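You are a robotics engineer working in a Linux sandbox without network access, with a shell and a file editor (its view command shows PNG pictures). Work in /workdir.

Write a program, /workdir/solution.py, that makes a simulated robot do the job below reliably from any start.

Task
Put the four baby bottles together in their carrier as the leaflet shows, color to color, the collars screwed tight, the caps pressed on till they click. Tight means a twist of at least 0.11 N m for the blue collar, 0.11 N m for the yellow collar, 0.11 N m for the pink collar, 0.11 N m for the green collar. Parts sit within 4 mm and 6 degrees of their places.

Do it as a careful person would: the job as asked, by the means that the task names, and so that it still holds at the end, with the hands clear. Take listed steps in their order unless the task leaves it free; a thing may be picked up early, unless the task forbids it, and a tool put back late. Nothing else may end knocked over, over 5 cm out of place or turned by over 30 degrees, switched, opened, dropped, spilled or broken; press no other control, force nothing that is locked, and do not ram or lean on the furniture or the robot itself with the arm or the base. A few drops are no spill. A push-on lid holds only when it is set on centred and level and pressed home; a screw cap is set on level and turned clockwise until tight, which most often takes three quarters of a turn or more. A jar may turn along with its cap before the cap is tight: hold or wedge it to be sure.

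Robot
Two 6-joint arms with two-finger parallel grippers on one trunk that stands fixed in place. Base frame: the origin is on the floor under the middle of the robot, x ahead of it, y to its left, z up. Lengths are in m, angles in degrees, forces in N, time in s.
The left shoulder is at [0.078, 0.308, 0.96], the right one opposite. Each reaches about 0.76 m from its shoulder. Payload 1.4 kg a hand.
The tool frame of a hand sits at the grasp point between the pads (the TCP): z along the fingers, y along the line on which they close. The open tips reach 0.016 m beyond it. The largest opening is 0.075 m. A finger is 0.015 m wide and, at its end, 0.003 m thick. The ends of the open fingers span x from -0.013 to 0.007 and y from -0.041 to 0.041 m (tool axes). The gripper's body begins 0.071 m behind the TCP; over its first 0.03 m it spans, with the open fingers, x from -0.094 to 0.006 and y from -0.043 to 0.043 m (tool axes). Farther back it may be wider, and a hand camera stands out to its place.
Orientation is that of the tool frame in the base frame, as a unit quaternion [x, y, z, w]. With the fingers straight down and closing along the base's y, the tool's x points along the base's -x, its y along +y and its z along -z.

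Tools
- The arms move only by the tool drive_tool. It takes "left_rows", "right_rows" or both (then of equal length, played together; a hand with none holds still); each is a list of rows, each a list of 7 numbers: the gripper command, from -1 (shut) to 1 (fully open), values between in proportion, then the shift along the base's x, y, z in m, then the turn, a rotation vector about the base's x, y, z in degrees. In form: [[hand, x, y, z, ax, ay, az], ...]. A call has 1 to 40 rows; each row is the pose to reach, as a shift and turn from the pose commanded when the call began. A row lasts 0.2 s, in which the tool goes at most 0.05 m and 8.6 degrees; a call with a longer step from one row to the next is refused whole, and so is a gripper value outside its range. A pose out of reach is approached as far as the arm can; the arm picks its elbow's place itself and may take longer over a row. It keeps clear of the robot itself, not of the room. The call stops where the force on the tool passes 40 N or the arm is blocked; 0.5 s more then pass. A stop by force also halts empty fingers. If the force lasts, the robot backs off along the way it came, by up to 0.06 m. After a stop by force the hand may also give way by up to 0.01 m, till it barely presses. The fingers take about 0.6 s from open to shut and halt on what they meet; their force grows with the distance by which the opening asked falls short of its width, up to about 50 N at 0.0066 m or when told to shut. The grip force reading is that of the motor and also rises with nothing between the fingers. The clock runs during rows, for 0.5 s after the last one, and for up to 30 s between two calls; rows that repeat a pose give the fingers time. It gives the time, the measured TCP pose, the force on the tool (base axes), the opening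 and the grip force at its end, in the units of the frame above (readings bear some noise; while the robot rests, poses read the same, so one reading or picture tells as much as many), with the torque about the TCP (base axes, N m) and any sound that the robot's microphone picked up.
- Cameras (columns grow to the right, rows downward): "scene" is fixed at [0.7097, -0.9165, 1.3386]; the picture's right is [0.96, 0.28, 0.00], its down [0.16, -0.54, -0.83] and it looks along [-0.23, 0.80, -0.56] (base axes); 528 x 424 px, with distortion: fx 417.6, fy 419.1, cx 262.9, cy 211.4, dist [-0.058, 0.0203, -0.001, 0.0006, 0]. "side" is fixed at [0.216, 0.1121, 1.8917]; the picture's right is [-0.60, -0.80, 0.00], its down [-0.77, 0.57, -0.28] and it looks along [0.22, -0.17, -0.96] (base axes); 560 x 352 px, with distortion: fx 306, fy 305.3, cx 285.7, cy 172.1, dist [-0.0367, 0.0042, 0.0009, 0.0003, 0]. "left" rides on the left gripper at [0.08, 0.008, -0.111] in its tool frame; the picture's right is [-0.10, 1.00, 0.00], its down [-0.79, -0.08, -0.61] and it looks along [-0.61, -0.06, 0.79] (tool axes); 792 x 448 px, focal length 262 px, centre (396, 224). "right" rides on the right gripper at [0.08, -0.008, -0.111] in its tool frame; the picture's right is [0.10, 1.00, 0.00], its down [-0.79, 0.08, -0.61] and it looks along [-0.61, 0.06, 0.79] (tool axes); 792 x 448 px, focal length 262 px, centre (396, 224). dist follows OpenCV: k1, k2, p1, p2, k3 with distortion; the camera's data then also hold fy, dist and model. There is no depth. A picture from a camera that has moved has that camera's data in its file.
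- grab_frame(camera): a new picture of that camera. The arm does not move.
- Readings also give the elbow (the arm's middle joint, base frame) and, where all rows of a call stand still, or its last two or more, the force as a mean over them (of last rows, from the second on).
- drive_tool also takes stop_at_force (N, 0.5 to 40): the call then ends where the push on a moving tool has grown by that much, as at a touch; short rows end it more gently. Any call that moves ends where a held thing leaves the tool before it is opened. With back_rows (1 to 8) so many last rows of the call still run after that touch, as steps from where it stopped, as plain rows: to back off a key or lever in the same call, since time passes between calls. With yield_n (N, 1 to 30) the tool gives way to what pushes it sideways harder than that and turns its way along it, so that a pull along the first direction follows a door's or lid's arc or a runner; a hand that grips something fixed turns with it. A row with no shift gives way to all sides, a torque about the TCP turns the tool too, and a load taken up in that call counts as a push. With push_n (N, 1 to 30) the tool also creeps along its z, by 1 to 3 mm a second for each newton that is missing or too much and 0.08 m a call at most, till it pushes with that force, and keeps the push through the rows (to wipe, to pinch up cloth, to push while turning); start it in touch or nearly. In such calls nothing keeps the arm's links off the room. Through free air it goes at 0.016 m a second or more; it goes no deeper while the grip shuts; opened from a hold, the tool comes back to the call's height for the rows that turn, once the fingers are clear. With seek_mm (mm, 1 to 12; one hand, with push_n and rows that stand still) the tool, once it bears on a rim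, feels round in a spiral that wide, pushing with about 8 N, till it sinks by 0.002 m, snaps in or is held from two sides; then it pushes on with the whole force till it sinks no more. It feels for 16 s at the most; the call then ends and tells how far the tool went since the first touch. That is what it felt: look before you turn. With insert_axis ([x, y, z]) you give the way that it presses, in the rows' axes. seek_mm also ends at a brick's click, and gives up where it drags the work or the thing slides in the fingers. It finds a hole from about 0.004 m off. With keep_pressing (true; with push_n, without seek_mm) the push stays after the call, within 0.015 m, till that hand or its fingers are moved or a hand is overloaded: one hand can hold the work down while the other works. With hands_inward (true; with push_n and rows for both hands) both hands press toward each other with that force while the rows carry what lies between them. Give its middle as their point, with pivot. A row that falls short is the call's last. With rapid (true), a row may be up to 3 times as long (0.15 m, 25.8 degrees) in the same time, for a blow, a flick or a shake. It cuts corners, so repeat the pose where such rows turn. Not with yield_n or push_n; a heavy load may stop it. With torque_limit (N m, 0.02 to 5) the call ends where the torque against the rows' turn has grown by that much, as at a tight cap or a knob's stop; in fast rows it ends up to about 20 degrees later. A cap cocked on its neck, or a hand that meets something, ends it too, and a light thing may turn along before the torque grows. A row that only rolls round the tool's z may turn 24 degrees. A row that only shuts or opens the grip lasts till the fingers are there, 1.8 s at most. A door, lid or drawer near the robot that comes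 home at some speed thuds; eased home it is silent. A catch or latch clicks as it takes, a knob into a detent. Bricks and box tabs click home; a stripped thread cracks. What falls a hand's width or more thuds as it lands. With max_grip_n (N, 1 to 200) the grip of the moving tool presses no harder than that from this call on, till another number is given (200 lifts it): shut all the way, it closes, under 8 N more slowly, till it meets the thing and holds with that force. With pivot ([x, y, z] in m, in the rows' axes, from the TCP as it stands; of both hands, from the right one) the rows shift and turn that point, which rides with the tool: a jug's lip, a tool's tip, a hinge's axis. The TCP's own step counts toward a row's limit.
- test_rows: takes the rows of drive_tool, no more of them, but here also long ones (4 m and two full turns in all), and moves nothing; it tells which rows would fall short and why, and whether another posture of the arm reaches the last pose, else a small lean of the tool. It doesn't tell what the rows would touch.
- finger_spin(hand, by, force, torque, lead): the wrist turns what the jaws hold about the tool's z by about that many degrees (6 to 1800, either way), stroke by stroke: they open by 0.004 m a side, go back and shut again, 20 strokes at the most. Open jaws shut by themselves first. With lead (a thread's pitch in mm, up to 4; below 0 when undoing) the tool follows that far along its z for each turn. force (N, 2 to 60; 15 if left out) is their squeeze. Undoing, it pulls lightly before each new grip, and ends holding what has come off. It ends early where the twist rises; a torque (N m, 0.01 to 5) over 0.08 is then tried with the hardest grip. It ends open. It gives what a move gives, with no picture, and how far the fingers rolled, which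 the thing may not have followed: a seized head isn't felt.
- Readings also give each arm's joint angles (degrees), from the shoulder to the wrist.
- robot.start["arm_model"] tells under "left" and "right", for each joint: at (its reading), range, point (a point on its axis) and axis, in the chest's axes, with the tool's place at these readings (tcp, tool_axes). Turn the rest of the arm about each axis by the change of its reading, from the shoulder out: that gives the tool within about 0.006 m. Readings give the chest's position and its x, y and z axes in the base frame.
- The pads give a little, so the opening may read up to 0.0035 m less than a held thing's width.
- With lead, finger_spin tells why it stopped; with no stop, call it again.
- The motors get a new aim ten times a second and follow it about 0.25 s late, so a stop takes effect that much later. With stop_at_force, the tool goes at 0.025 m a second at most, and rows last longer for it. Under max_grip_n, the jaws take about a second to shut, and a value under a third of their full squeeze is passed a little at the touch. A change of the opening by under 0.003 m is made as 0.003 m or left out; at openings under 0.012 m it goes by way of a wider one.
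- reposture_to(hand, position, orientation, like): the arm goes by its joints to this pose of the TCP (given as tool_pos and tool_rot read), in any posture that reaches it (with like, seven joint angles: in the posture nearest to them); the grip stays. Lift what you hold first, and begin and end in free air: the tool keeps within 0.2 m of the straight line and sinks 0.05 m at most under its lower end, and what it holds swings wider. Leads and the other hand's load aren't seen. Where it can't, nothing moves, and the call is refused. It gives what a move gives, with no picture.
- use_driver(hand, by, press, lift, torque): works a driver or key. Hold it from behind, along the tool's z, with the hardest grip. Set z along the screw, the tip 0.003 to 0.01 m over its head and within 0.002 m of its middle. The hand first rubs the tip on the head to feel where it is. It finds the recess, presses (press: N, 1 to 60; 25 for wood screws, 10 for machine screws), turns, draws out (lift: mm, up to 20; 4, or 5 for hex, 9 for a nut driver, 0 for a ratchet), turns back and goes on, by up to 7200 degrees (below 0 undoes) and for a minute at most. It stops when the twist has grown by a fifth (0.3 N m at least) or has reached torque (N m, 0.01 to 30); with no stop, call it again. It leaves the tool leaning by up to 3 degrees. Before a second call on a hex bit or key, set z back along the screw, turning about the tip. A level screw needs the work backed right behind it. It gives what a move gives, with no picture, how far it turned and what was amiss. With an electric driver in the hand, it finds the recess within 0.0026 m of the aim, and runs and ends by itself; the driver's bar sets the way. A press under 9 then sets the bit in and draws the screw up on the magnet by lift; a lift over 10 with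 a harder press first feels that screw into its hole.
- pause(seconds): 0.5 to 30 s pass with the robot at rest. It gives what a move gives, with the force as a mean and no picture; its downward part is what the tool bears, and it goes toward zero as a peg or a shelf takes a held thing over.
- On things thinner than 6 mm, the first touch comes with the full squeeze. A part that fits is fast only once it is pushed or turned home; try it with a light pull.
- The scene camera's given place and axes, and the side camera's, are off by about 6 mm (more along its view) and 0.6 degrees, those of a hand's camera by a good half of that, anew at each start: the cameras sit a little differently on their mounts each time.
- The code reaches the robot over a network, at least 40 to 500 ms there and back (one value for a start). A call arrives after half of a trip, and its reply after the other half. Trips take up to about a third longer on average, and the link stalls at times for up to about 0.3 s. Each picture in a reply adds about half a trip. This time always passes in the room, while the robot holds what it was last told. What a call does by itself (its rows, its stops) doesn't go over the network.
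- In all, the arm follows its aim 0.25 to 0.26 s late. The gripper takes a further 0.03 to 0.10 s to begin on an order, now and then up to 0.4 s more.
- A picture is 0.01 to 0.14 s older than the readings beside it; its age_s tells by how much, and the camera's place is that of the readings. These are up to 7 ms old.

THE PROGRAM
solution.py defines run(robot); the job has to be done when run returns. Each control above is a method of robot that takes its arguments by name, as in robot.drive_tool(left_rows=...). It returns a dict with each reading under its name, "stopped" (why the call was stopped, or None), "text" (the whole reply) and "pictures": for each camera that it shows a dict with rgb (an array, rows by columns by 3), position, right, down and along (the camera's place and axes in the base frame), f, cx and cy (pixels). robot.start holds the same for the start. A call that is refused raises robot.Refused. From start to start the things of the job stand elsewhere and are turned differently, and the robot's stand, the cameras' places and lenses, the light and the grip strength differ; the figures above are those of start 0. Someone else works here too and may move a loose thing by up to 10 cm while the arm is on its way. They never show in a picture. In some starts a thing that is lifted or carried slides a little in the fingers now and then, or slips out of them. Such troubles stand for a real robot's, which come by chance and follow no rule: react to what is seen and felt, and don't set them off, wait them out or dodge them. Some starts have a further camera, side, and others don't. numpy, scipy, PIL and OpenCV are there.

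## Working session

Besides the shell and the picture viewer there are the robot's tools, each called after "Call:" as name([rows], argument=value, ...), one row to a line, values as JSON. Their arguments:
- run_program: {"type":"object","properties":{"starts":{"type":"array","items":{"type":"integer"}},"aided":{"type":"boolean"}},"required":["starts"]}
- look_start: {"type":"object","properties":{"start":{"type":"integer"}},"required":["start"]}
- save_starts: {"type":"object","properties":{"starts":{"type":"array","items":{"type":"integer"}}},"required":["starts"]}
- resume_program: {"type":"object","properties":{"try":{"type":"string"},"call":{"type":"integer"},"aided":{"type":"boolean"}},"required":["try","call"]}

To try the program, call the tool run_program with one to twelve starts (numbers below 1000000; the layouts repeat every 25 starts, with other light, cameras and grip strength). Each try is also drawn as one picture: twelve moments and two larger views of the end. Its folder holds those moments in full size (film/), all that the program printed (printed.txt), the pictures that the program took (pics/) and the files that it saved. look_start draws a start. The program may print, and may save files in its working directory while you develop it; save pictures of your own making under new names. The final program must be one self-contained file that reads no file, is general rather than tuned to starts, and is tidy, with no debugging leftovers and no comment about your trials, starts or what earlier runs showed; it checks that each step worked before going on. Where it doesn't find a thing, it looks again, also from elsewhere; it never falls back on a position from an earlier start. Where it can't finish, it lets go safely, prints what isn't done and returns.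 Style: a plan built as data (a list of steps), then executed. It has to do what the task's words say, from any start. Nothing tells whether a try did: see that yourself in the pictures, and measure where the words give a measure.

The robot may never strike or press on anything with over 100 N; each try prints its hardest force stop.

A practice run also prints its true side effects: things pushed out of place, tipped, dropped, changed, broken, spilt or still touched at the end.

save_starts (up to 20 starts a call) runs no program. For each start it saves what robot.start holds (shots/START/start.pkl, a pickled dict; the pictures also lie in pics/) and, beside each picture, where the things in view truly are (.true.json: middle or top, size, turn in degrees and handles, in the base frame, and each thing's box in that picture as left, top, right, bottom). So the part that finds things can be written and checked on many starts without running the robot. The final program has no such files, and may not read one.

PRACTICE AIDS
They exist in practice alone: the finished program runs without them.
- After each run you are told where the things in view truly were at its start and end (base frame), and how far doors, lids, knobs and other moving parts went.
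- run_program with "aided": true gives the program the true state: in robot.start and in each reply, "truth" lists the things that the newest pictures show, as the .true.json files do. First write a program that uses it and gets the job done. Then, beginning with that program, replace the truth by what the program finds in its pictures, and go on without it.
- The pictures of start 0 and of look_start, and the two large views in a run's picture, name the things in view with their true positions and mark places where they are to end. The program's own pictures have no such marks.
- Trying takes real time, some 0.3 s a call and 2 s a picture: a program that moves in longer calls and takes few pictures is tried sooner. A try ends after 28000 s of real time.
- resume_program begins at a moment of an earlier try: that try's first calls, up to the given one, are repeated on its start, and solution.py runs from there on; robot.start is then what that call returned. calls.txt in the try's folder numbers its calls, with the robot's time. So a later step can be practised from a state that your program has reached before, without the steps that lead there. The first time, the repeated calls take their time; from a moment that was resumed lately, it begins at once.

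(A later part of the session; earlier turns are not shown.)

```bash
cd /workdir; cat src/f_search.py src/g_plan.py
```

```text
# ---------------------------------------------------------------- colours

COLOURS = ("blue", "yellow", "pink", "green")
# From and to of log(red / green), log(blue / green) and log brightness, all against the table; scatter.
PALETTE = {
    "table": ((-0.01, -0.02, -0.9), (0.01, 0.02, 0.35), 0.03),
    "white": ((0.13, -0.02, -0.5), (0.07, 0.10, 0.8), 0.028),
    "wood": ((0.31, -0.25, -0.9), (0.38, -0.38, 0.35), 0.024),
    "beige": ((0.19, -0.15, -0.6), (0.28, -0.30, 0.5), 0.022),
    "teal": ((-0.2, 0.03, -0.9), (-0.6, 0.12, 0.4), 0.06),
    "blue": ((-0.1, 0.28, -1.1), (-0.55, 0.55, 0.3), 0.06),
    "yellow": ((0.29, -0.5, -1.2), (0.42, -1.8, 0.4), 0.05),
    "pink": ((0.42, 0.12, -0.9), (0.85, 0.26, 0.4), 0.06),
    "green": ((-0.17, -0.28, -1.2), (-0.45, -0.75, 0.2), 0.07),
}
PAINTS = list(PALETTE)
TABLE, WHITE, WOOD, BEIGE = range(4)
OTHER, UNSEEN = len(PAINTS), len(PAINTS) + 1
LOG_LEVELS = np.log(np.arange(256, dtype=np.float32) + 4)


def colour_cells(rgb):
    """Index of each colour in a table over hue and brightness."""
    red, green, blue = np.moveaxis(LOG_LEVELS[rgb], -1, 0)
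    return (np.clip((red - green + 1.2) * 40, 0, 99).astype(int),
            np.clip((blue - green + 2.4) * 40, 0, 139).astype(int),
            np.clip((np.maximum(np.maximum(red, green), blue) - 2.5) * 8, 0, 24).astype(int))


def learn_palette(views, table_height):
    """A camera's table from colour to paint, balanced on the colour in which it shows the tabletop."""
    grid = np.stack(np.meshgrid(np.arange(0.22, 0.7, 0.02), np.arange(-0.5, 0.8, 0.02), table_height), -1)
    grid, seen = grid.reshape(-1, 3), []
    for view in views:
        near = in_sight(view, grid) & (np.linalg.norm(grid - view.eye, axis=1) < 0.55)
        seen.append(LOG_LEVELS[sample(view.rgb, view.project(grid)[None])[0, near]])
    seen = np.concatenate(seen)
    hues, hue = seen[:, ::2] - seen[:, 1:2], np.array([-0.1, -0.12])
    for width in (0.2, 0.12, 0.08, 0.05, 0.05):
        table = np.linalg.norm(hues - hue, axis=1) < width
        hue = np.median(hues[table], 0)
    random, likely = np.random.default_rng(0), []
    for low, high, scatter in PALETTE.values():
        share = random.random((60000, 2))[:, [0, 0, 1]]
        red, blue, bright = (low + share * np.subtract(high, low) + random.normal(
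            0, [scatter, scatter, 0.15], share.shape)).T
        levels = np.c_[red, 0 * red, blue] + (bright - (red + blue) / 3)[:, None] + np.median(seen[table], 0)
        rgb = np.clip(np.exp(levels) - 4 + random.normal(0, 0.8, levels.shape), 0, 255).astype(np.uint8)
        counts = np.zeros((100, 140, 25), np.float32)
        np.add.at(counts, colour_cells(rgb), 1)
        likely.append(gaussian_filter(counts, (0.7, 0.7, 0.3)))
    return np.argmax(likely + [np.full_like(likely[0], 0.08)], 0).astype(np.uint8)


def paints_in(view):
    """The paint that each pixel shows."""
    if "paints" not in view.cache:
        paints = view.arm.palette[colour_cells(cv2.GaussianBlur(view.rgb, (0, 0), 0.7))]
        paints[own_hand_mask(view, 3) > 0] = UNSEEN
        view.cache["paints"] = paints
    return view.cache["paints"]


def painted_skin(thing, spacing):
    """Surface points (the thing's axes), their normals and their paints."""
    points, normals = thing.shape.surface(spacing)
    height, own = points[:, 2], PAINTS.index(thing.colour)
    paints = np.full(len(points), own)
    if thing.kind == "bottle":
        paints[(height < 67.6 * MM) | (height > 86.2 * MM)] = WHITE
    elif thing.kind == "tube":
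        paints[height > 96 * MM] = WHITE
    elif thing.kind == "carrier":
        well = np.abs(points[:, :1] - thing.shape.places[:, 0]).argmin(1)
        outward = ((points - thing.shape.places[well]) * normals)[:, :2].sum(1) > 0.02
        stripe = outward & (height > 23 * MM) & (height < 33 * MM)
        paints[stripe] = np.array([PAINTS.index(colour) for colour in COLOURS])[well[stripe]]
    return points, normals, paints


def paint_match(thing, views, others):
    """How well the pictures show a thing's paints where they should (0 to 1), and on how many points."""
    points, normals, paints = painted_skin(thing, thing.shape.reach / 12)
    points, normals = apply(thing.pose, points), normals @ thing.pose[:3, :3].T
    hits, counts = np.zeros(UNSEEN), np.zeros(UNSEEN)
    for view in views:
        seen = (unit(view.eye - points) * normals).sum(1) > 0.3
        seen[seen] = in_sight(view, points[seen], in_the_way(view, thing, others))
        seen[seen] = ~blocked(thing, view.eye, points[seen], -0.3 * MM)
        columns, rows = np.round(view.project(points[seen])).astype(int).T
        shown, due = paints_in(view)[rows, columns], paints[seen]
        hits += np.bincount(due, (shown == due) | (shown == BEIGE) & (due == WOOD), UNSEEN)
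        counts += np.bincount(paints[seen], minlength=UNSEEN)
    weights = np.minimum(counts, 8)
    shares = np.log(hits / np.maximum(counts, 1) + 0.01)
    return float(np.exp(shares @ weights / weights.sum())) if weights.any() else 0.0, int(counts.sum())


# ---------------------------------------------------------------- searching

# How each kind may rest: its tilt from upright, in how many headings to try that, and at how many places.
RESTS = {"bottle": ((0, 1, 6), (90, 48, 3), (180, 1, 1)), "tube": ((0, 1, 3), (80, 48, 8), (88, 48, 8)),
         "nipple": ((0, 1, 14), (24, 8, 12), (108, 16, 4)), "collar": ((0, 1, 2), (18, 8, 2), (90, 12, 1), (180, 1, 1)),
         "cap": ((0, 1, 2), (15, 8, 1), (92, 16, 1), (180, 1, 1)), "carrier": ((0, 120, 3),), "board": ((0, 120, 4),)}
SURE = 0.36


class Votes:
    """For each paint, the share of the views that show it at each cell of a box, past the known things."""

    CELL = 4 * MM

    def __init__(self, views, low, high, known=()):
        self.views, self.low = views, np.asarray(low, float)
        nx, ny, nz = np.ceil((high - self.low) / self.CELL).astype(int)
        counts = np.zeros((UNSEEN, nz, ny, nx), np.uint8)
        self.floor = self.low + self.CELL * np.stack(np.meshgrid(np.arange(nx), np.arange(ny), 0), -1)[:, :, 0]
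        for view in views:
            picture = paints_in(view).copy()
            for thing in known:
                points = apply(thing.pose, thing.shape.surface(6 * MM)[0])
                if thing.kind in PARTS and ((points - view.eye) @ view.pose[:3, 2]).min() > 0.02:
                    cv2.fillConvexPoly(picture, cv2.convexHull(view.project(points).astype(np.int32)), UNSEEN)
            camera = np.array([[view.focal, 0, view.centre[0]], [0, view.focal, view.centre[1]], [0, 0, 1]])
            camera = camera @ invert(view.pose)[:3] @ shift(*self.low) * ([self.CELL] * 3 + [1])
            nearness = np.clip(0.3 / np.linalg.norm(self.floor - view.eye, axis=2), 0, 1) ** 2
            weight = (nearness * (255 // len(views))).astype(np.uint8)
            weight *= (self.floor - view.eye) @ view.pose[:3, 2] > 0.05
            for level in range(nz):
                plane = np.c_[camera[:, :2], camera[:, 3] + level * camera[:, 2]]
                paints = cv2.warpPerspective(picture, plane, (nx, ny), borderValue=UNSEEN,
                                             flags=cv2.INTER_NEAREST | cv2.WARP_INVERSE_MAP)
                counts[:, level] += (paints == np.arange(UNSEEN, dtype=np.uint8)[:, None, None]) * weight
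        scale = 100 / (counts.sum(0, dtype=np.uint8) + np.float32(1 + 0.3 * (255 // len(views))))
        counts[WOOD] += counts[BEIGE]
        self.share = np.array([count * scale for count in counts[:OTHER]], np.uint8)

    def matches(self, thing, tilt, headings, levels, allowed):
        """Poses at which a thing's paints fit the votes, best first; it rests on one of the lowest levels."""
        points, normals, paints = painted_skin(thing, min(thing.shape.reach / 5, 0.015))
        rest = turn(1, tilt * DEG) @ shift(*-thing.shape.middle)
        rest[2, 3] -= apply(rest, points)[:, 2].min() if thing.kind in PARTS else rest[2, 3]
        outside = points + 9 * MM * normals
        beside = (np.abs(normals @ rest[2, :3]) < 0.7) & (thing.shape.distance(outside) > 6 * MM)
        if thing.kind == "board":
            points, outside, paints = (points - 7 * MM * normals)[beside], outside[beside], paints[beside]
            beside = beside[beside]
        random, probes, pad = np.random.default_rng(0), [], int(thing.shape.reach / self.CELL) + 5
        for paint in set(paints):
            own, count = paints == paint, {"board": 80, "carrier": 20}.get(thing.kind, 40)
            votes = np.pad(self.share[paint], ((0, 2 * pad), (pad, pad), (pad, pad))).astype(np.int16)
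            around = outside[own & beside if (own & beside).any() else own]
            probes.append((votes, random.choice(points[own], count), random.choice(around, count),
                           15 if paint == WHITE and thing.kind == "tube" else 3))
        ny, nx = allowed.shape

        def summed(votes, points):
            total = np.zeros((levels, ny, nx), np.int16)
            for x, y, z in np.maximum(np.round(points / self.CELL).astype(int) + [pad, pad, 0], 0):
                total += votes[z:z + levels, y:y + ny, x:x + nx]
            return total / np.float32(len(points))

        best, which = np.zeros((levels, ny, nx), np.float32), np.zeros((levels, ny, nx), np.uint8)
        poses = turn(2, np.arange(headings) * 2 * np.pi / headings) @ rest
        for k, pose in enumerate(poses):
            score = np.prod([np.maximum(summed(votes, apply(pose, on)) - 0.7 * summed(votes, apply(pose, off)), 0) + base
                             for votes, on, off, base in probes], axis=0)
            which[score > best] = k
            best = np.maximum(best, score)
        best[:, ~allowed], apart = 0, 30 if thing.kind == "board" else 4
        while best.max() > 0:
            z, y, x = np.unravel_index(best.argmax(), best.shape)
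            yield shift(*self.floor[y, x] + z * self.CELL * UP) @ poses[which[z, y, x]]
            best[:, max(y - apart, 0):y + apart + 1, max(x - apart, 0):x + apart + 1] = 0


def best_views(thing, views, others, count):
    """The views that show a thing best."""
    points = apply(thing.pose, thing.shape.surface(thing.shape.reach / 2)[0])
    views = sorted(views, key=lambda view: np.linalg.norm(view.eye - thing.middle))[:2 * count + 4]
    worth = [in_sight(view, points, in_the_way(view, thing, others)).mean() ** 2
             / np.linalg.norm(view.eye - thing.middle) for view in views]
    return [views[k] for k in np.argsort(worth)[::-1][:count] if worth[k] > 0]


def overlaps(thing, others):
    """Whether a thing would take the place of one of the others."""
    points = apply(thing.pose, thing.shape.surface(thing.shape.reach / 4)[0])
    for other in others:
        apart = np.linalg.norm(other.middle - thing.middle)
        if other.kind in ("board", "peg", "leaflet"):
            if other.kind == thing.kind and apart < 0.2:
                return True
        elif apart < 0.02 or (other.shape.distance(apply(invert(other.pose), points)) < -1.5 * MM).mean() > 0.06:
            return True
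    return False


def lifted(thing, pose, others):
    """A pose, raised until the thing does not reach into a board."""
    points, rise = apply(pose, thing.shape.surface(6 * MM)[0]), 0.0
    for board in others:
        if board.kind == "board" and thing.kind in PARTS:
            local = apply(invert(board.pose), points)
            over = (np.abs(local[:, :2]) < board.shape.half[:2] - 4 * MM).all(1)
            rise = max(rise, 2 * board.shape.half[2] - local[over, 2].min(initial=1))
    return nudged(pose, rise * UP)


def judged(thing, pose, views, others, slack):
    """How well edges and paints bear out a pose after fitting it, and that fitted pose."""
    trial = Thing(thing.kind, thing.colour, pose)
    others = [other for other in others if other is not thing]
    leeway = [5 * MM] * 3 + [8 * DEG] * 3 if thing.kind in PARTS else [5 * MM, 5 * MM, MM, 0.2 * DEG, 0.2 * DEG, 8 * DEG]
    fit = fit_edges(trial, views, others, leeway, slack, 9)
    trial.pose = fit.pose
    paint = paint_match(trial, views, others)[0]
    paint = 0.3 + 0.7 * paint if thing.kind == "nipple" else paint
    return fit.support * fit.edges / (fit.edges + 25) * paint, fit.pose


def polished(thing, pose, views, others):
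    """The best of several fits that set out near a pose."""
    random, middle, loose = np.random.default_rng(0), shift(*thing.shape.middle), thing.kind in PARTS
    views = best_views(Thing(thing.kind, thing.colour, pose), views, [o for o in others if o is not thing], 8)
    best = judged(thing, pose, views, others, 4)
    for k in range(14):
        if k >= 2 and best[0] > (0.55, 0.42, 0.3)[k // 5]:
            break
        move = random.normal(0, (1.5 + k / 3) * MM, 3) * [1, 1, 0.5 * loose]
        spin = random.normal(0, 4 * MM / thing.shape.reach, 3) * [loose, loose, 1]
        if k % 4 == 0 and best[1][2, 2] > 0.8:
            move, spin = move * (k > 0), np.cross(best[1][:3, 2], UP)
        start = lifted(thing, nudged(best[1] @ middle, move, spin) @ invert(middle), others)
        best = max(best, judged(thing, start, views, others, 3), key=itemgetter(0))
    return best


def search(things, votes, others, allowed, hints, effort):
    """Give things that look alike their likeliest poses, and note how well each is borne out."""
    thing, others = things[0], list(others)

    def free(pose):
        return not overlaps(Thing(thing.kind, thing.colour, pose), others)

    poses = list(filter(free, hints))
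    for tilt, headings, places in RESTS[thing.kind]:
        matches = votes.matches(thing, tilt, headings, 3 if thing.kind in PARTS else 1, allowed)
        matches = (lifted(thing, pose, others) for pose in islice(matches, 40 * effort))
        poses += islice(filter(free, matches), places * effort)
    found = [judged(thing, pose, best_views(Thing(thing.kind, thing.colour, pose), votes.views, others, 5), others, 4)
             for pose in poses]
    for thing in things:
        found = sorted((fit for fit in found if free(fit[1])), key=itemgetter(0), reverse=True)
        rivals = found[:1 if found and found[0][0] > SURE else 1 + effort]
        thing.worth, thing.pose = max((polished(thing, pose, votes.views, others) for _, pose in rivals),
                                      key=itemgetter(0), default=(0.0, None))
        if thing.pose is None:
            break
        others.append(thing)


def pegs_on(boards, views, others):
    """The row of pegs, on whichever side of a board the pictures show it."""
    def worth(pegs):
        return sum(fit_edges(peg, best_views(peg, views, others, 4), others, [1.5 * MM] * 3 + [DEG] * 3, 2, 3).support
                   for peg in pegs)

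    return max(([Thing("peg", "wood", pose) for pose in board.pose @ turn(2, angle) @ PEG_PLACES]
                for board in boards for angle in (0, np.pi)), key=worth)


def leaflet_among(points, table, views):
    """The leaflet: the largest sloping plane of scene points in front of the robot."""
    points = points[(points[:, 0] > 0.45) & (np.abs(points[:, 1]) < 0.45) & (points[:, 2] > table + 0.015)]
    if len(points) < 40:
        raise Failed("the leaflet is not in sight")
    a, b, c = points[np.random.default_rng(0).integers(len(points), size=(3, 300))]
    normals = unit(np.cross(b - a, c - a))
    near = np.abs(normals @ points.T - (normals * a).sum(1, keepdims=True)) < 3 * MM
    points = points[near[(near.sum(1) * (np.abs(normals[:, 2]) > 0.2)).argmax()]]
    normal = np.linalg.svd(points - points.mean(0), full_matrices=False)[2][2]
    normal *= np.sign(normal[2])
    across = unit(np.cross(UP, normal))
    leaflet = Thing("leaflet", "white", pose_of(points.mean(0), rotvec_of(np.c_[across, np.cross(normal, across), normal])))
    side = np.percentile(apply(invert(leaflet.pose), points)[:, 0], (0.5, 99.5)).mean()
    leaflet.pose = leaflet.pose @ shift(side, (table - leaflet.pose[2, 3]) / leaflet.pose[2, 1] + 0.15, -2 * MM)
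    leeway = [3 * MM, 15 * MM, 3 * MM] + [0.3 * DEG] * 3
    leaflet.pose = fit_edges(leaflet, best_views(leaflet, views, [], 10), [], leeway, 7, 12).pose
    return leaflet


# ---------------------------------------------------------------- room to move

def finger_points():
    levels = np.array([16.5, 11, 5, -1, -7, -13, -21, -29, -38, -45, -52, -61])
    backs = np.interp(levels, (-52, -38, -12, 16.5), (-88, -54, -30, -5.5))
    thick = np.interp(levels, (-52, -38, -12, 16.5), (24, 19, 8, 2.5))
    return MM * np.array([(x, y, z) for z, back, t in zip(levels, backs, thick) for y in (0, t)
                          for x in np.linspace(back, 6.3, int((6.3 - back) / (9 if z > -15 else 16)) + 2)])


FINGER_POINTS = finger_points()
# Balls that cover the arm, as x, y, z and radius (mm) in the frames of chain().
BALLS = {
    6: [(x, y, -75, 15) for x in (-81, -62, -44, -25, -7) for y in (-31, -10, 10, 31)]
    + [(-44, 0, z, 32) for z in range(-105, -190, -20)] + [(-75, 0, -102, 26), (86, 0, -121, 22)]
    + [(x, 0, -123, 12) for x in range(-5, 70, 16)],
    4: [(-45, 0, 0, 36), (-72, 0, 0, 36)],
    3: [(0, 0, 0, 42), (-50, 0, 20, 32)],
    2: [(-60, 0, z, 36) for z in range(50, 230, 35)] + [(0, 0, 0, 48)],
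    1: [(0, 0, z, 42) for z in range(80, 240, 40)],
}
PLATFORM = np.array([0.155, 0.45, 0.865])
AMPLE = 0.03


def arm_balls(arm, q, opening):
    """Centres and radii of balls that cover an arm; the fingers' points come first."""
    frames = chain(arm.root, q)
    finger = FINGER_POINTS + [0, opening / 2, 0]
    groups = [(6, np.c_[np.r_[finger, finger * [1, -1, 1]], np.zeros(2 * len(finger))])]
    groups += [(link, np.array(balls) * MM) for link, balls in BALLS.items()]
    return (np.concatenate([apply(frames[..., link, :, :], balls[:, :3]) for link, balls in groups], -2),
            np.concatenate([balls[:, 3] for _, balls in groups]))


class Scene:
    """What stands in the workplace, and how much room it leaves."""

    def __init__(self, arms, table):
        self.arms, self.table, self.things = arms, table, []
        self.clutter = KDTree(np.zeros((1, 3)))

    def standing(self, *besides):
        """The things whose places are known and that no hand holds."""
        besides += tuple(arm.load for arm in self.arms)
        return [thing for thing in self.things if thing.pose is not None and thing not in besides]

    def distances(self, points, things, base=()):
        """From points to the nearest of the things, and to the ground: table, boards and the things of base."""
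        flat = points.reshape(-1, 3)
        apart, ground = np.full(len(flat), 1.0), flat[:, 2] - self.table
        low, high = flat.min(0), flat.max(0)
        for thing in things:
            extent = apply(thing.pose, thing.shape.surface(thing.shape.reach / 2)[0])
            first, last = extent.min(0) - 0.07, extent.max(0) + 0.07
            if (first < high).all() and (last > low).all():
                near = np.flatnonzero((flat[:, 0] > first[0]) & (flat[:, 0] < last[0]) & (flat[:, 1] > first[1])
                                      & (flat[:, 1] < last[1]) & (flat[:, 2] < last[2]))
                out = ground if thing.kind == "board" or thing in base else apart
                out[near] = np.minimum(out[near], thing.shape.distance(apply(invert(thing.pose), flat[near])))
        return apart.reshape(points.shape[:-1]), ground.reshape(points.shape[:-1])

    def clearance(self, arm, q, opening, part=None, base=()):
        """How near an arm comes to anything but its part, and how near its fingers come to the ground.

        The other arm is taken to be parked."""
        points, radii = arm_balls(arm, q, opening)
        apart, ground = self.distances(points, self.standing(part), base)
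        fingers = 2 * len(FINGER_POINTS)
        apart[:, fingers:] = np.minimum(apart[:, fingers:], ground[:, fingers:])
        beyond = np.maximum(np.abs(points[:, ::-1][:, 4:]) - PLATFORM, 0)
        room = np.minimum((apart - radii).min(1), (np.linalg.norm(beyond, axis=2) - radii[::-1][4:]).min(1) - 5 * MM)
        coarse = np.r_[0:fingers:9, fingers:len(radii)]
        points, radii = points[:, coarse], radii[coarse]
        room = np.minimum(room, (self.clutter.query(points, distance_upper_bound=0.1)[0] - radii).min(1) - 0.02)
        for other in self.arms:
            if other is not arm:
                centres, sizes = (part[coarse] for part in arm_balls(other, other.parked, FULL_OPEN))
                close = np.linalg.norm(points[:, None, -30] - centres, axis=2).min(1) < 0.4
                gaps = np.linalg.norm(points[close, :, None] - centres, axis=3) - radii[:, None] - sizes
                room[close] = np.minimum(room[close], gaps.min((1, 2), initial=1) - 0.008)
        return np.minimum(room, AMPLE), ground[:, :fingers].min(1)

    def load_clearance(self, thing, poses, base=()):
        """How near a carried thing comes to other things, and to the ground."""
        points = apply(poses, thing.shape.surface(min(thing.shape.reach / 4, 0.016))[0])
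        apart, ground = self.distances(points, self.standing(thing), base)
        return apart.min(1), ground.min(1)

    def travel_room(self, arm, q):
        """The room that an arm and its load have on the way."""
        room = np.minimum(*self.clearance(arm, q, arm.opening))
        if arm.load:
            room = np.minimum(room, np.minimum(*self.load_clearance(arm.load, forward(arm.root, q) @ arm.hold)))
        return room

    def passable(self, arm, start, end, margin, ends):
        """Whether the straight way through the joints keeps a margin, which narrows to the room at its two ends."""
        tips = forward(arm.root, np.array([start, end]))[:, :3, 3]
        length = np.linalg.norm(tips[1] - tips[0]) + 0.15 * np.abs(end - start).max()
        share = np.linspace(0, 1, int(length / 0.012) + 3)
        needed = np.minimum(margin, np.minimum(ends[0] + 0.1 * length * share, ends[1] + 0.1 * length * (1 - share)))
        q = start + share[:, None] * (end - start)
        return all((self.travel_room(arm, q[part]) >= needed[part]).all() for part in (np.s_[1::4], np.s_[:]))

    def waypoints(self, arm, start, goal, count):
        """Random joint angles between and around two sets: higher, to the side, and leaning outward."""
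        random = np.random.default_rng(count)
        q = start + random.choice([0, 0, 0.2, 0.5, 0.8, 1, 1], (count, 1)) * (goal - start)
        q[:, 4:] *= random.choice([1, 1, 0.5, 0], (count, 2))
        poses, size = forward(arm.root, q), random.uniform(0.15, 1, (count, 1))
        across = unit(np.cross(poses[:, :3, 3] - arm.root[:3, 3], UP))
        poses[:, :3, :3] = (Rotation.from_rotvec(across * size * random.uniform(-0.3, 0.9, (count, 1))).as_matrix()
                            @ poses[:, :3, :3])
        poses[:, :3, 3] += size * random.uniform([-0.13, -0.13, -0.02], [0.13, 0.13, 0.2], (count, 3))
        q, room = arm.solve(poses)
        return q[room > 0]

    def route(self, arm, goal):
        """Joint angles by way of which an arm gets to the goal's: two trees grow till they share a waypoint."""
        def length(a, b):
            return np.linalg.norm((a - b) * [1, 1.3, 1, 0.6, 0.5, 0.3], axis=-1)

        for margin, count in ((0.018, 200), (0.014, 600), (0.007, 900)):
            nodes = np.array([arm.q, goal])
            rooms = self.travel_room(arm, nodes) - 3 * MM
            passable = cache(lambda i, j: self.passable(arm, nodes[i], nodes[j], margin, rooms[[i, j]]))
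            if passable(0, 1):
                return [goal]
            more = self.waypoints(arm, *nodes, count)
            more = more[self.travel_room(arm, more) > margin + 2 * MM]
            nodes = np.r_[nodes, more[np.argsort(length(more, nodes[0]) + length(more, goal))]]
            rooms, trees = np.r_[rooms, np.ones(len(more))], [{0: [0]}, {1: [1]}]
            for new in range(2, len(nodes)):
                for root, tree in enumerate(trees):
                    near = [root] + sorted(tree, key=lambda old: length(nodes[old], nodes[new]))[:2]
                    for old in islice((old for old in near if passable(old, new)), 1):
                        tree[new] = tree[old] + [new]
                if all(new in tree for tree in trees):
                    rest, path = trees[0][new][1:-1] + trees[1][new][::-1], [0]
                    while rest:
                        far = max(k for k in range(len(rest)) if k == 0 or passable(path[-1], rest[k]))
                        path, rest = path + [rest[far]], rest[far + 1:]
                    return list(nodes[path[1:]])
        raise Hindered(f"the {arm.name} arm finds no clear way")
```

```bash
cd /workdir; cat src/h_moves.py src/i_world.py
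```

```text
# ---------------------------------------------------------------- grasps

# Where the fingers take each kind: its width there, the lowest and the highest reach of the tips (mm), a cost.
ZONES = {"bottle": ((52.8, 66, 84, 0), (52.8, 44, 60, 0.1), (52.8, 12, 30, 1.5), (37, 105, 117, 0.6)),
         "tube": ((19.6, 103.3, 113, 0), (36.2, 94, 106, 0.8), (7.6, 45, 62, 2.5)),
         "nipple": ((27.4, 4.5, 17, 0), (10.6, 30, 41, 1.5)),
         "collar": ((48.8, 2.5, 16, 0),),
         "cap": ((46, 16, 40, 0),),
         "well": ((63.4, 5, 26, 0),)}
SPINS = turn(2, np.arange(0, 360, 10) * DEG)
GAPS = (0.008, 0.0045)
HAND_BALLS = np.array(BALLS[6]) * MM


@dataclass
class Grasp:
    """The tool's pose in the axes of the thing that it holds, the thing's width there, and a cost."""
    pose: np.ndarray
    width: float
    cost: float = 0.0


def leaning(lean, height):
    """The tool astride a round thing's axis, leaning from it (degrees), with the tips' middle at a height."""
    return shift(8 * MM * np.sin(lean * DEG), 0, height) @ turn(1, np.pi - lean * DEG) @ shift(-0.4 * MM, 0, -16.5 * MM)


@cache
def grasps_of(kind):
    """The grasps at which the hand touches a thing with its pads alone."""
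    shape, grasps = SHAPES[kind], []
    if kind == "carrier":
        fingers = np.concatenate([(FINGER_POINTS + [0, FULL_OPEN / 2, 0]) * [1, side, 1] for side in (-1, 1)])
        grasps = [Grasp(shift(*place) @ spin @ grasp.pose, grasp.width, grasp.cost + 12 * abs(place[0]))
                  for place, spin, grasp in product(shape.places, SPINS, grasps_of("well")) if grasp.pose[2, 2] < -0.75]
        return [grasp for grasp in grasps if shape.distance(apply(grasp.pose, fingers)).min() > 3.5 * MM]
    for (width, low, high, cost), lean in product(ZONES[kind], np.r_[-172.5:181:7.5]):
        corner = 5.9 * abs(np.sin(lean * DEG))
        pose = leaning(lean, (low + corner if abs(lean) <= 90 else high - corner) * MM)
        pad = np.stack(np.meshgrid(np.arange(-54, 7, 1.5), width / 2, np.arange(-38, 17, 1.5)), -1).reshape(-1, 3)
        pad = pad[pad[:, 0] > np.interp(pad[:, 2], (-38, -12, 16.5), (-54, -30, -5.5))] * MM
        if (shape.distance(apply(pose, pad)).min() > -0.6 * MM
                and (shape.distance(apply(pose, HAND_BALLS[:, :3])) - HAND_BALLS[:, 3]).min() > 5 * MM):
            grasps.append(Grasp(pose, width * MM, cost + 0.5 * (min(abs(lean), 90) / 45) ** 2 + 0.3 * (lean < 0)))
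    return grasps


def spun(kind, pose):
    """The poses that are the same to a thing: a round part may be turned about its axis."""
    if kind not in PARTS:
        return pose[None]
    return pose @ turn(2, np.arctan2(-pose[2, 1], -pose[2, 0]) * (abs(pose[2, 2]) < 0.9999)) @ SPINS


@dataclass
class Spot:
    """Where a thing lies or is to go: a pose on a base (or in the room), and how deep it sits there."""
    offset: np.ndarray
    base: list = ()
    depth: float = 0.03

    @property
    def pose(self):
        return self.base[0].pose @ self.offset if self.base else self.offset


@dataclass
class Stop:
    """A pose at which the fingers shut or open, and the straight lane between it and free air."""
    pose: np.ndarray
    opening: float
    cost: float
    lane: np.ndarray = None

    @property
    def hover(self):
        return nudged(self.pose, self.lane)


@dataclass
class Move:
    """How an arm takes a thing, and what it costs to bring it to a spot."""
    arm: Arm
    thing: Thing
    grasp: Grasp
    stop: Stop
    cost: float


def reach_costs(scene, arm, poses):
    """Joint angles for tool poses and how awkward they are; endless if out of reach or in the table."""
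    q, room = arm.solve(poses)
    lowest = (poses[..., 2, :3] @ HAND_BALLS[:, :3].T - HAND_BALLS[:, 3]).min(-1) + poses[..., 2, 3]
    cost = (2 * (1 - np.minimum(room / (10 * DEG), 1)) ** 2 + 6 * poses[..., 2, 1] ** 2
            + 0.15 * (q[..., 4] ** 2 + 0.4 * q[..., 5] ** 2))
    fit = (room > 1 * DEG) & (np.abs(poses[..., 2, 1]) < 0.55) & (poses[..., 2, 2] < 0.1) & (lowest > scene.table)
    return q, np.where(fit, cost, np.inf)


def reach_table(scene, kind, pose):
    """For each arm and grasp, the least that it costs to hold a thing at a pose."""
    tools = spun(kind, pose) @ np.array([grasp.pose for grasp in grasps_of(kind)])[:, None]
    return np.array([reach_costs(scene, arm, tools)[1].min(1) for arm in scene.arms])


def stops_at(scene, arm, thing, spot, grasp, margin):
    """The ways to hold a thing at a spot with one grasp, cheapest first; their lanes are not yet tried."""
    poses = spun(thing.kind, spot.pose) @ grasp.pose
    q, costs = reach_costs(scene, arm, poses)
    fit, stops = np.isfinite(costs), []
    for k, gap in enumerate(GAPS):
        if fit.any():
            opening = min(grasp.width + 2 * gap, FULL_OPEN)
            clear, ground = scene.clearance(arm, q[fit], opening, thing, spot.base)
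            cost = costs[fit] + 3 * (1 - np.minimum(clear / 0.014, 1)) ** 2 + 0.6 * k
            good = (clear > margin) & (ground > min(margin, 1.2 * MM))
            stops += [Stop(tool, opening, value) for tool, value in zip(poses[fit][good], cost[good])]
            fit[fit] = (clear < 0.011) & (clear > margin - 4 * MM) | (ground < 1.2 * MM) & (ground > -2 * MM)
    return sorted(stops, key=attrgetter("cost"))


def with_lane(scene, arm, thing, spot, stops, margin):
    """The first of the stops with a lane that is clear for the open hand and for the thing, or None."""
    steps, pose = np.arange(0, 0.19, 0.008), spot.pose
    for stop in stops[:6]:
        inward = unit((arm.root[:3, 3] - stop.pose[:3, 3]) * [1, 1, 0])
        for way in [pose[:3, 2]] if spot.base else [UP, unit(UP + 0.35 * inward), unit(UP - stop.pose[:3, 2])]:
            moves = shift(*np.outer(way, steps))
            q, room = arm.solve(moves @ stop.pose)
            clear, ground = scene.clearance(arm, q, stop.opening, thing, spot.base)
            load, below = scene.load_clearance(thing, moves @ pose, spot.base)
            good = (room > 0.5 * DEG) & (clear > margin) & (load > min(load[0], 3 * MM) + min(margin, 0) - 1.2 * MM)
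            points, radii = arm_balls(arm, q, stop.opening)
            own = (thing.shape.distance(apply(invert(pose), points)) - radii).min(1)
            free = np.min([clear, ground, load, below, own], 0)
            ends = np.flatnonzero(np.logical_and.accumulate(good) & (steps >= spot.depth) & (free > 0.008))
            if len(ends):
                return replace(stop, lane=way * steps[ends[np.argmax(np.minimum(free[ends], 0.02) - 0.1 * steps[ends])]])
    return None


def stop_at(scene, arm, thing, spot, grasp, margin):
    return with_lane(scene, arm, thing, spot, stops_at(scene, arm, thing, spot, grasp, margin), margin)


def cheapest_move(scene, things, goal, margin):
    """The cheapest way to bring one of some like things to a spot with a single grasp, or None."""
    kind = things[0].kind
    grasps = grasps_of(kind)
    ends = reach_table(scene, kind, goal.pose)
    bounds = np.array([reach_table(scene, kind, thing.pose) for thing in things]) + ends + [g.cost for g in grasps]
    best, limit, evaluated = None, np.inf, 0
    for t, a, g in zip(*np.unravel_index(np.argsort(bounds, axis=None), bounds.shape)):
        evaluated += best is not None
        if bounds[t, a, g] >= limit - 0.15 or evaluated > 60:
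            break
        thing, arm, grasp = things[t], scene.arms[a], grasps[g]
        start = scene.spot_of(thing)
        picks = stops_at(scene, arm, thing, start, grasp, margin)
        if picks and grasp.cost + picks[0].cost + ends[a, g] < limit:
            places = stops_at(scene, arm, thing, goal, grasp, margin)
            if places and grasp.cost + picks[0].cost + places[0].cost < limit:
                pick = with_lane(scene, arm, thing, start, picks, margin)
                place = pick and with_lane(scene, arm, thing, goal, places, margin)
                if place and grasp.cost + pick.cost + place.cost < limit:
                    limit = grasp.cost + pick.cost + place.cost
                    best = Move(arm, thing, grasp, pick, limit)
    return best


# ---------------------------------------------------------------- places to put things down

LYING = {"bottle": 90, "tube": 81.9, "nipple": 108.6, "collar": 90, "cap": 93.4}


def reaches(scene, points):
    """How far points lie from the nearer and from the farther shoulder, seen from above."""
    return np.sort([np.linalg.norm(points[..., :2] - arm.root[:2, 3], axis=-1) for arm in scene.arms], axis=0)


def resting_spots(scene, thing):
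    """Spots with room around them at which a part can stand or lie, each with a cost."""
    if thing.kind == "carrier":
        return carrier_spots(scene, thing)
    parts, edges = scene.floor_room(thing)
    near, far = reaches(scene, scene.floor)
    tilts = [(LYING[thing.kind], np.arange(12) * 30 * DEG, thing.shape.reach, 0.5)]
    tilts += [(0, [0], thing.shape.radius, 0)] * (thing.kind != "tube")
    spots = []
    for tilt, headings, radius, extra in tilts:
        cost = (extra + 2 * np.maximum(1 - (parts - radius) / 0.05, 0) ** 2 + 20 * (near - 0.37) ** 2
                + 15 * np.maximum(far - 0.48, 0) ** 2 + 0.5 * np.maximum(1 - (edges - radius) / 0.03, 0) ** 2)
        cost[(parts < radius + 0.01) | (edges < radius + 0.004)] = np.inf
        for _ in range(10):
            cell = np.unravel_index(cost.argmin(), cost.shape)
            if np.isfinite(cost[cell]):
                poses = shift(*scene.floor[cell]) @ turn(2, headings) @ turn(1, tilt * DEG) @ shift(*-thing.shape.middle)
                spots += [(cost[cell], Spot(nudged(pose, -scene.height_of(thing, pose) * UP))) for pose in poses]
                cost[np.linalg.norm(scene.floor - scene.floor[cell], axis=2) < 0.07] = np.inf
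    return sorted(spots, key=itemgetter(0))


def carrier_costs(scene, carrier, poses):
    """How awkward the work is with the carrier at these poses."""
    wells = apply(poses, carrier.shape.places)
    near, far = reaches(scene, wells)
    parts = scene.on_floor(scene.floor_room(carrier)[0], wells)
    return (600 * np.maximum(near - 0.41, 0) ** 2 + 300 * np.maximum(0.28 - near, 0) ** 2
            + 30 * np.maximum(far - 0.48, 0) ** 2 + np.maximum(1 - (parts - 0.045) / 0.06, 0) ** 2).sum(-1)


def carrier_spots(scene, carrier):
    """Free spots on the table for the carrier, each with a cost."""
    x, y, spin = np.meshgrid(np.arange(0.26, 0.6, 0.008), np.arange(-0.25, 0.25, 0.008), np.arange(-120, 121, 6) * DEG)
    poses = (shift(x, y, scene.table) @ turn(2, spin + np.arctan2(*carrier.pose[1::-1, 0]))).reshape(-1, 4, 4)
    costs = 0.2 * np.abs(spin).ravel() + np.linalg.norm(poses[:, :2, 3] - carrier.pose[:2, 3], axis=1)
    room = np.minimum(*scene.floor_room(carrier, boards=True))
    for point in np.r_[carrier.shape.places, carrier.shape.rim[::3]]:
        free = scene.on_floor(room, apply(poses, point[None])[:, 0]) > 0.011
        poses, costs = poses[free], costs[free]
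    costs += carrier_costs(scene, carrier, poses)
    spots = []
    while len(spots) < 16 and np.isfinite(costs).any():
        best = costs.argmin()
        spots.append((costs[best], Spot(poses[best])))
        costs[np.linalg.norm(poses[:, :2, 3] - poses[best, :2, 3], axis=1)
              + 0.12 * np.linalg.norm(poses[:, :2, 0] - poses[best, :2, 0], axis=1) < 0.035] = np.inf
    return spots


def shunts(scene, thing, goal, margin):
    """Moves of a part to resting spots, with what it will then cost to reach the goal; likeliest first."""
    grasps = np.array([grasp.cost for grasp in grasps_of(thing.kind)])
    first, last = (reach_table(scene, thing.kind, pose) + grasps for pose in (thing.pose, goal.pose))
    options = []
    for cost, spot in resting_spots(scene, thing):
        between = reach_table(scene, thing.kind, spot.pose)
        options.append((cost + (first + between).min() + min((between + last).min(), 20), spot))
    for bound, spot in sorted(options, key=itemgetter(0))[:40]:
        move = cheapest_move(scene, [thing], spot, margin) if np.isfinite(bound) else None
        if move:
            before, thing.pose = thing.pose, spot.pose
            onward = cheapest_move(scene, [thing], goal, margin)
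            thing.pose = before
            yield move, spot, onward.cost if onward else np.inf


# ---------------------------------------------------------------- the workplace

TABLE_HEIGHT = 0.74
SEARCH_BOX = np.array([[0.12, -0.66, TABLE_HEIGHT], [0.86, 0.86, TABLE_HEIGHT + 0.136]])
SEARCH_ORDER = (("carrier", "cap"), ("board", "bottle"), ("collar", "tube"), ("nipple",))
PLAIN = {"tube": "teal", "nipple": "beige"}
# Over the bottle's foot (mm): where each part comes to rest, and where it ends once it is screwed or pressed home.
SEATS = {"bottle": (0, 0), "tube": (18.4, 18.4), "nipple": (120, 120), "collar": (113, 107), "cap": (122, 120)}
# How far over its seat a part is clear of the others, and how far over it the last look is taken (mm).
DEPTHS = {"bottle": (34, 34), "tube": (107, 32), "nipple": (20, 19), "collar": (57, 15), "cap": (48, 12)}
WELL_FLOOR = 4 * MM
SEEN = 0.33


class Workplace(Scene):
    """Knows where the things are, and keeps that up to date from pictures."""

    def __init__(self, arms):
        super().__init__(arms, TABLE_HEIGHT)
        self.carrier, self.boards = Thing("carrier", "white"), [Thing("board", "wood"), Thing("board", "wood")]
        self.parts = [Thing(kind, PLAIN.get(kind, colour)) for kind in PARTS for colour in COLOURS]
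        self.things = [self.carrier, *self.boards, *self.parts]
        self.stacks, self.fast = {colour: [] for colour in COLOURS}, set()
        self.floor = self.tabletop = self.cluttered = None

    def seat(self, kind, colour, home=False):
        """Where a part goes in the bottle of a colour."""
        below, depth = self.stacks[colour][:PARTS.index(kind)], DEPTHS[kind][0] * MM
        if kind == "bottle":
            return Spot(shift(*self.carrier.shape.places[COLOURS.index(colour)] + WELL_FLOOR * UP), [self.carrier], depth)
        return Spot(shift(z=SEATS[kind][home] * MM), below + [self.carrier], depth)

    def spot_of(self, thing):
        """Where a thing lies: in the open, or on one of the bottles."""
        for stack in self.stacks.values():
            if stack and thing not in stack and np.hypot(*(thing.middle - stack[0].middle)[:2]) < 0.02:
                return Spot(invert(stack[0].pose) @ thing.pose, stack + [self.carrier])
        return Spot(thing.pose)

    def loose(self, kind, colour):
        """The parts that could go into the bottle of a colour next."""
        return [part for part in self.parts if part.kind == kind and part.colour == PLAIN.get(kind, colour)
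                and not any(part in stack for stack in self.stacks.values())]

    def riders(self, thing):
        if thing is self.carrier:
            return [part for stack in self.stacks.values() for part in stack]
        return next((stack[1:] for stack in self.stacks.values() if stack[:1] == [thing]), [])

    def move(self, thing, pose):
        motion = pose @ invert(thing.pose)
        for member in [thing, *self.riders(thing)]:
            member.pose = motion @ member.pose

    def ground_under(self, points):
        """The height of the table or a board under points."""
        ground = np.full(len(points), self.table)
        for board in self.boards:
            if board.pose is not None:
                over = (np.abs(apply(invert(board.pose), points)[:, :2]) < board.shape.half[:2]).all(1)
                ground[over] += 2 * board.shape.half[2]
        return ground

    def height_of(self, thing, pose):
        """How far a thing at a pose would float over the ground."""
        points = apply(pose, thing.shape.surface(3 * MM)[0])
        return (points[:, 2] - self.ground_under(points)).min() if thing.kind in PARTS else pose[2, 3] - self.table

    def grounded(self, thing):
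        """A thing's pose, put right by how it can rest: set down if it nearly does, and straight on flat ground."""
        pose, middle = thing.pose, shift(*thing.shape.middle)
        points = apply(pose, thing.shape.surface(6 * MM)[0])
        propped = thing.kind in PARTS and (np.ptp(self.ground_under(points)) > 0
                                           or self.distances(points, self.standing(thing))[0].min() < 2 * MM)
        change = min((tilt * DEG - thing.tilt for tilt in (0, LYING.get(thing.kind, 0), 180)), key=abs)
        if abs(change) * thing.shape.reach < (1.5 if propped else 12) * MM:
            pose = nudged(pose @ middle, rotvec=change * unit(np.cross(UP, pose[:3, 2]))) @ invert(middle)
        height = self.height_of(thing, pose)
        return nudged(pose, -height * UP) if -0.012 < height < (0.004 if propped else 0.008) else pose

    def on_floor(self, picture, points):
        """The values of a map of the floor at points."""
        cells = np.round((points[..., :2] - self.floor[0, 0, :2]) / Votes.CELL).astype(int)
        return picture[cells[..., 1].clip(0, picture.shape[0] - 1), cells[..., 0].clip(0, picture.shape[1] - 1)]

    def floor_room(self, mover, boards=False):
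        """Maps of the distance to the nearest thing, and to the nearest edge of the table or a board."""
        things, edges = np.ones_like(self.tabletop), cv2.erode(self.tabletop, np.ones((5, 5)))
        things[(np.abs(self.floor[..., :2]) < PLATFORM[:2] + 0.03).all(-1) | self.cluttered] = 0
        for thing in self.standing(mover, *self.riders(mover)):
            points = apply(thing.pose, thing.shape.surface(6 * MM)[0])
            outline = cv2.convexHull(np.round((points - self.floor[0, 0])[:, :2] / Votes.CELL).astype(np.int32))
            if thing.kind == "board":
                cv2.drawContours(edges, [outline], 0, 0, cv2.FILLED if boards else 1)
            else:
                cv2.fillConvexPoly(things, outline, 0)
        return [cv2.distanceTransform(free, cv2.DIST_L2, 5) * Votes.CELL for free in (things, edges)]

    def learn_room(self, views, points):
        """Note the tabletop, the leaflet and whatever else stands about, from the first survey."""
        for arm in self.arms:
            arm.palette = learn_palette([view for view in views if view.arm is arm], self.table)
        votes = Votes(views, SEARCH_BOX[0], SEARCH_BOX[1] - 0.132 * UP)
        bare = cv2.morphologyEx(np.uint8(votes.share[TABLE, 0] > 55), cv2.MORPH_OPEN, np.ones((4, 4)))
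        self.floor = votes.floor
        self.tabletop = cv2.fillConvexPoly(np.zeros_like(bare), cv2.convexHull(cv2.findNonZero(bare)), 1)
        self.locate(views)
        self.things.append(leaflet_among(points, self.table, views))
        apart, ground = self.distances(points, self.standing())
        for arm in self.arms:
            apart = np.minimum(apart, KDTree(arm_balls(arm, arm.parked, FULL_OPEN)[0]).query(points)[0] - 0.06)
        points = points[(apart > 0.025) & (ground > 0.02) & (points[:, 0] > PLATFORM[0] + 0.03)]
        crowded = KDTree(points).query_ball_point(points, 0.05, return_length=True) >= 4
        self.clutter = KDTree(np.r_[points[crowded], np.zeros((1, 3))])
        self.cluttered = self.clutter.query(self.floor + 0.03 * UP, distance_upper_bound=0.04)[0] < 1

    def hints(self, thing):
        """Poses off the ground at which a part may be."""
        pegs = [peg.pose for peg in self.standing() if peg.kind == "peg" and thing.kind == "tube"]
        return pegs + [self.seat(thing.kind, colour).pose for colour, stack in self.stacks.items()
                       if PARTS[len(stack):][:1] == (thing.kind,) and self.carrier.pose is not None]

    def find(self, things, votes, effort):
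        """Search for things that look alike; those that are not borne out stay lost."""
        allowed = cv2.dilate(self.tabletop, np.ones((11, 11))) > 0
        trials = [replace(thing) for thing in things]
        search(trials, votes, self.standing(*things, *self.riders(things[0])), allowed, self.hints(things[0]), effort)
        for thing, trial in zip(things, trials):
            if trial.pose is not None and trial.worth > (SURE if thing.kind in PARTS and effort == 1 else 0.2):
                thing.pose = trial.pose if thing.pose is None else thing.pose
                self.move(thing, trial.pose)
                self.move(thing, self.grounded(thing))

    def locate(self, views):
        """Search the views for the things whose places are not known."""
        for effort, kinds in product((1, 3), SEARCH_ORDER):
            lost = [thing for thing in self.things if thing.pose is None and thing.kind in kinds]
            votes = Votes(views, *SEARCH_BOX, self.standing()) if lost else None
            for _, alike in groupby(lost, key=str):
                alike = list(alike)
                self.find(alike, votes, effort)
                if alike[0].kind == "board" and alike[0].pose is not None:
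                    self.things = [thing for thing in self.things if thing.kind != "peg"]
                    self.things += pegs_on([b for b in self.boards if b.pose is not None], views, self.standing())

    def review(self, views):
        """Check the known things against new views, and search for those that are gone."""
        if self.carrier.pose is not None:
            worth, pose = polished(self.carrier, self.carrier.pose, views, self.standing())
            if worth > 0.2:
                self.move(self.carrier, pose)
                self.move(self.carrier, self.grounded(self.carrier))
            else:
                self.find([self.carrier], Votes(views, *SEARCH_BOX), 3)
        for colour, stack in self.stacks.items():
            while stack and not self.sits(stack[-1], colour, views):
                self.fast.discard(stack.pop())
        for thing in self.standing(self.carrier, *self.riders(self.carrier)):
            if thing.kind in (*PARTS, "board"):
                worth, thing.pose = polished(thing, thing.pose, views, self.standing())
                thing.pose = self.grounded(thing) if worth > (0.3 if thing.kind in PARTS else 0.2) else None
        self.locate(views)

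    def fit(self, thing, views, leeway, moves):
        """The best fit of a thing with its riders; if the first is poor, more set out from other poses."""
        others = self.standing() + [arm.load for arm in self.arms if arm.load]
        riders, middle, best = self.riders(thing), shift(*thing.shape.middle), None
        others = [other for other in others if other is not thing and other not in riders]
        for move in [np.zeros(6), *moves]:
            motion = nudged(thing.pose @ middle, move[:3], move[3:]) @ invert(thing.pose @ middle)
            members = [replace(member, pose=motion @ member.pose) for member in [thing, *riders]]
            fit = fit_edges(members[0], views, others, leeway, 4, 9, members[1:])
            fit.support *= fit.edges / (fit.edges + 8)
            if best is None or fit.support > best.support + 0.04:
                best = fit
            if best.support > 0.5:
                break
        return best

    def sight(self, thing, view):
        """Correct a standing thing's pose from a near view."""
        tilt = (0.3 if thing.tilt < DEG else 2.5) * DEG
        leeway = [2.5 * MM, 2.5 * MM, 1 * MM, tilt, tilt, 2.5 * DEG]
        moves = [[size * np.cos(angle), size * np.sin(angle), 0, 0, 0, 0]
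                 for size in (3.5 * MM, 7 * MM) for angle in np.arange(6) * 60 * DEG + 150 * size]
        fit = self.fit(thing, [view], leeway, moves)
        if fit.support < SEEN:
            raise Failed(f"the {thing} is not where it was")
        self.move(thing, fit.pose)

    def sight_load(self, arm, view):
        """Correct how a hand holds its load, which may have slid or swung between the pads."""
        axes = np.kron(np.eye(2), view.tool[:3, :3])
        leeway = axes @ np.diag([3 * MM, 1 * MM, 3 * MM, 2 * DEG, 6 * DEG, 2 * DEG]) ** 2 @ axes.T
        arm.load.pose = view.tool @ arm.hold
        lever = apply(arm.hold, arm.load.shape.middle)
        slips = np.random.default_rng(0).normal(0, np.linspace(0.5, 2, 30)[:, None] * [3 * MM, 3 * MM, 7 * DEG])
        moves = [axes @ np.r_[[x, 0, z] + np.cross([0, swing, 0], lever), 0, swing, 0] for x, z, swing in slips]
        fit = self.fit(arm.load, [view], leeway, moves)
        if fit.support < SEEN:
            raise Failed(f"the {arm.load} does not show in the fingers as it should")
        arm.load.pose, arm.hold = fit.pose, invert(view.tool) @ fit.pose

    def sits(self, part, colour, views):
        """Whether the views show a part on its seat; if so, it is taken to be just there."""
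        seat = self.seat(part.kind, colour, part in self.fast).pose
        trial = replace(part, pose=seat)
        others = self.standing(part)
        views = best_views(trial, views, others, 6)
        fit = fit_edges(trial, views, others, [2 * MM] * 3 + [3 * DEG] * 3, 3, 9)
        miss = apply(invert(seat) @ fit.pose, part.shape.middle) - part.shape.middle
        if fit.support < SEEN or np.abs(miss).max() > 3 * MM or angle_between(fit.pose[:3, 2], seat[:3, 2]) > 5 * DEG:
            return False
        part.pose = nudged(seat, seat[:3, :3] @ miss * [1, 1, 0]) if part.kind == "bottle" else seat
        return True
```

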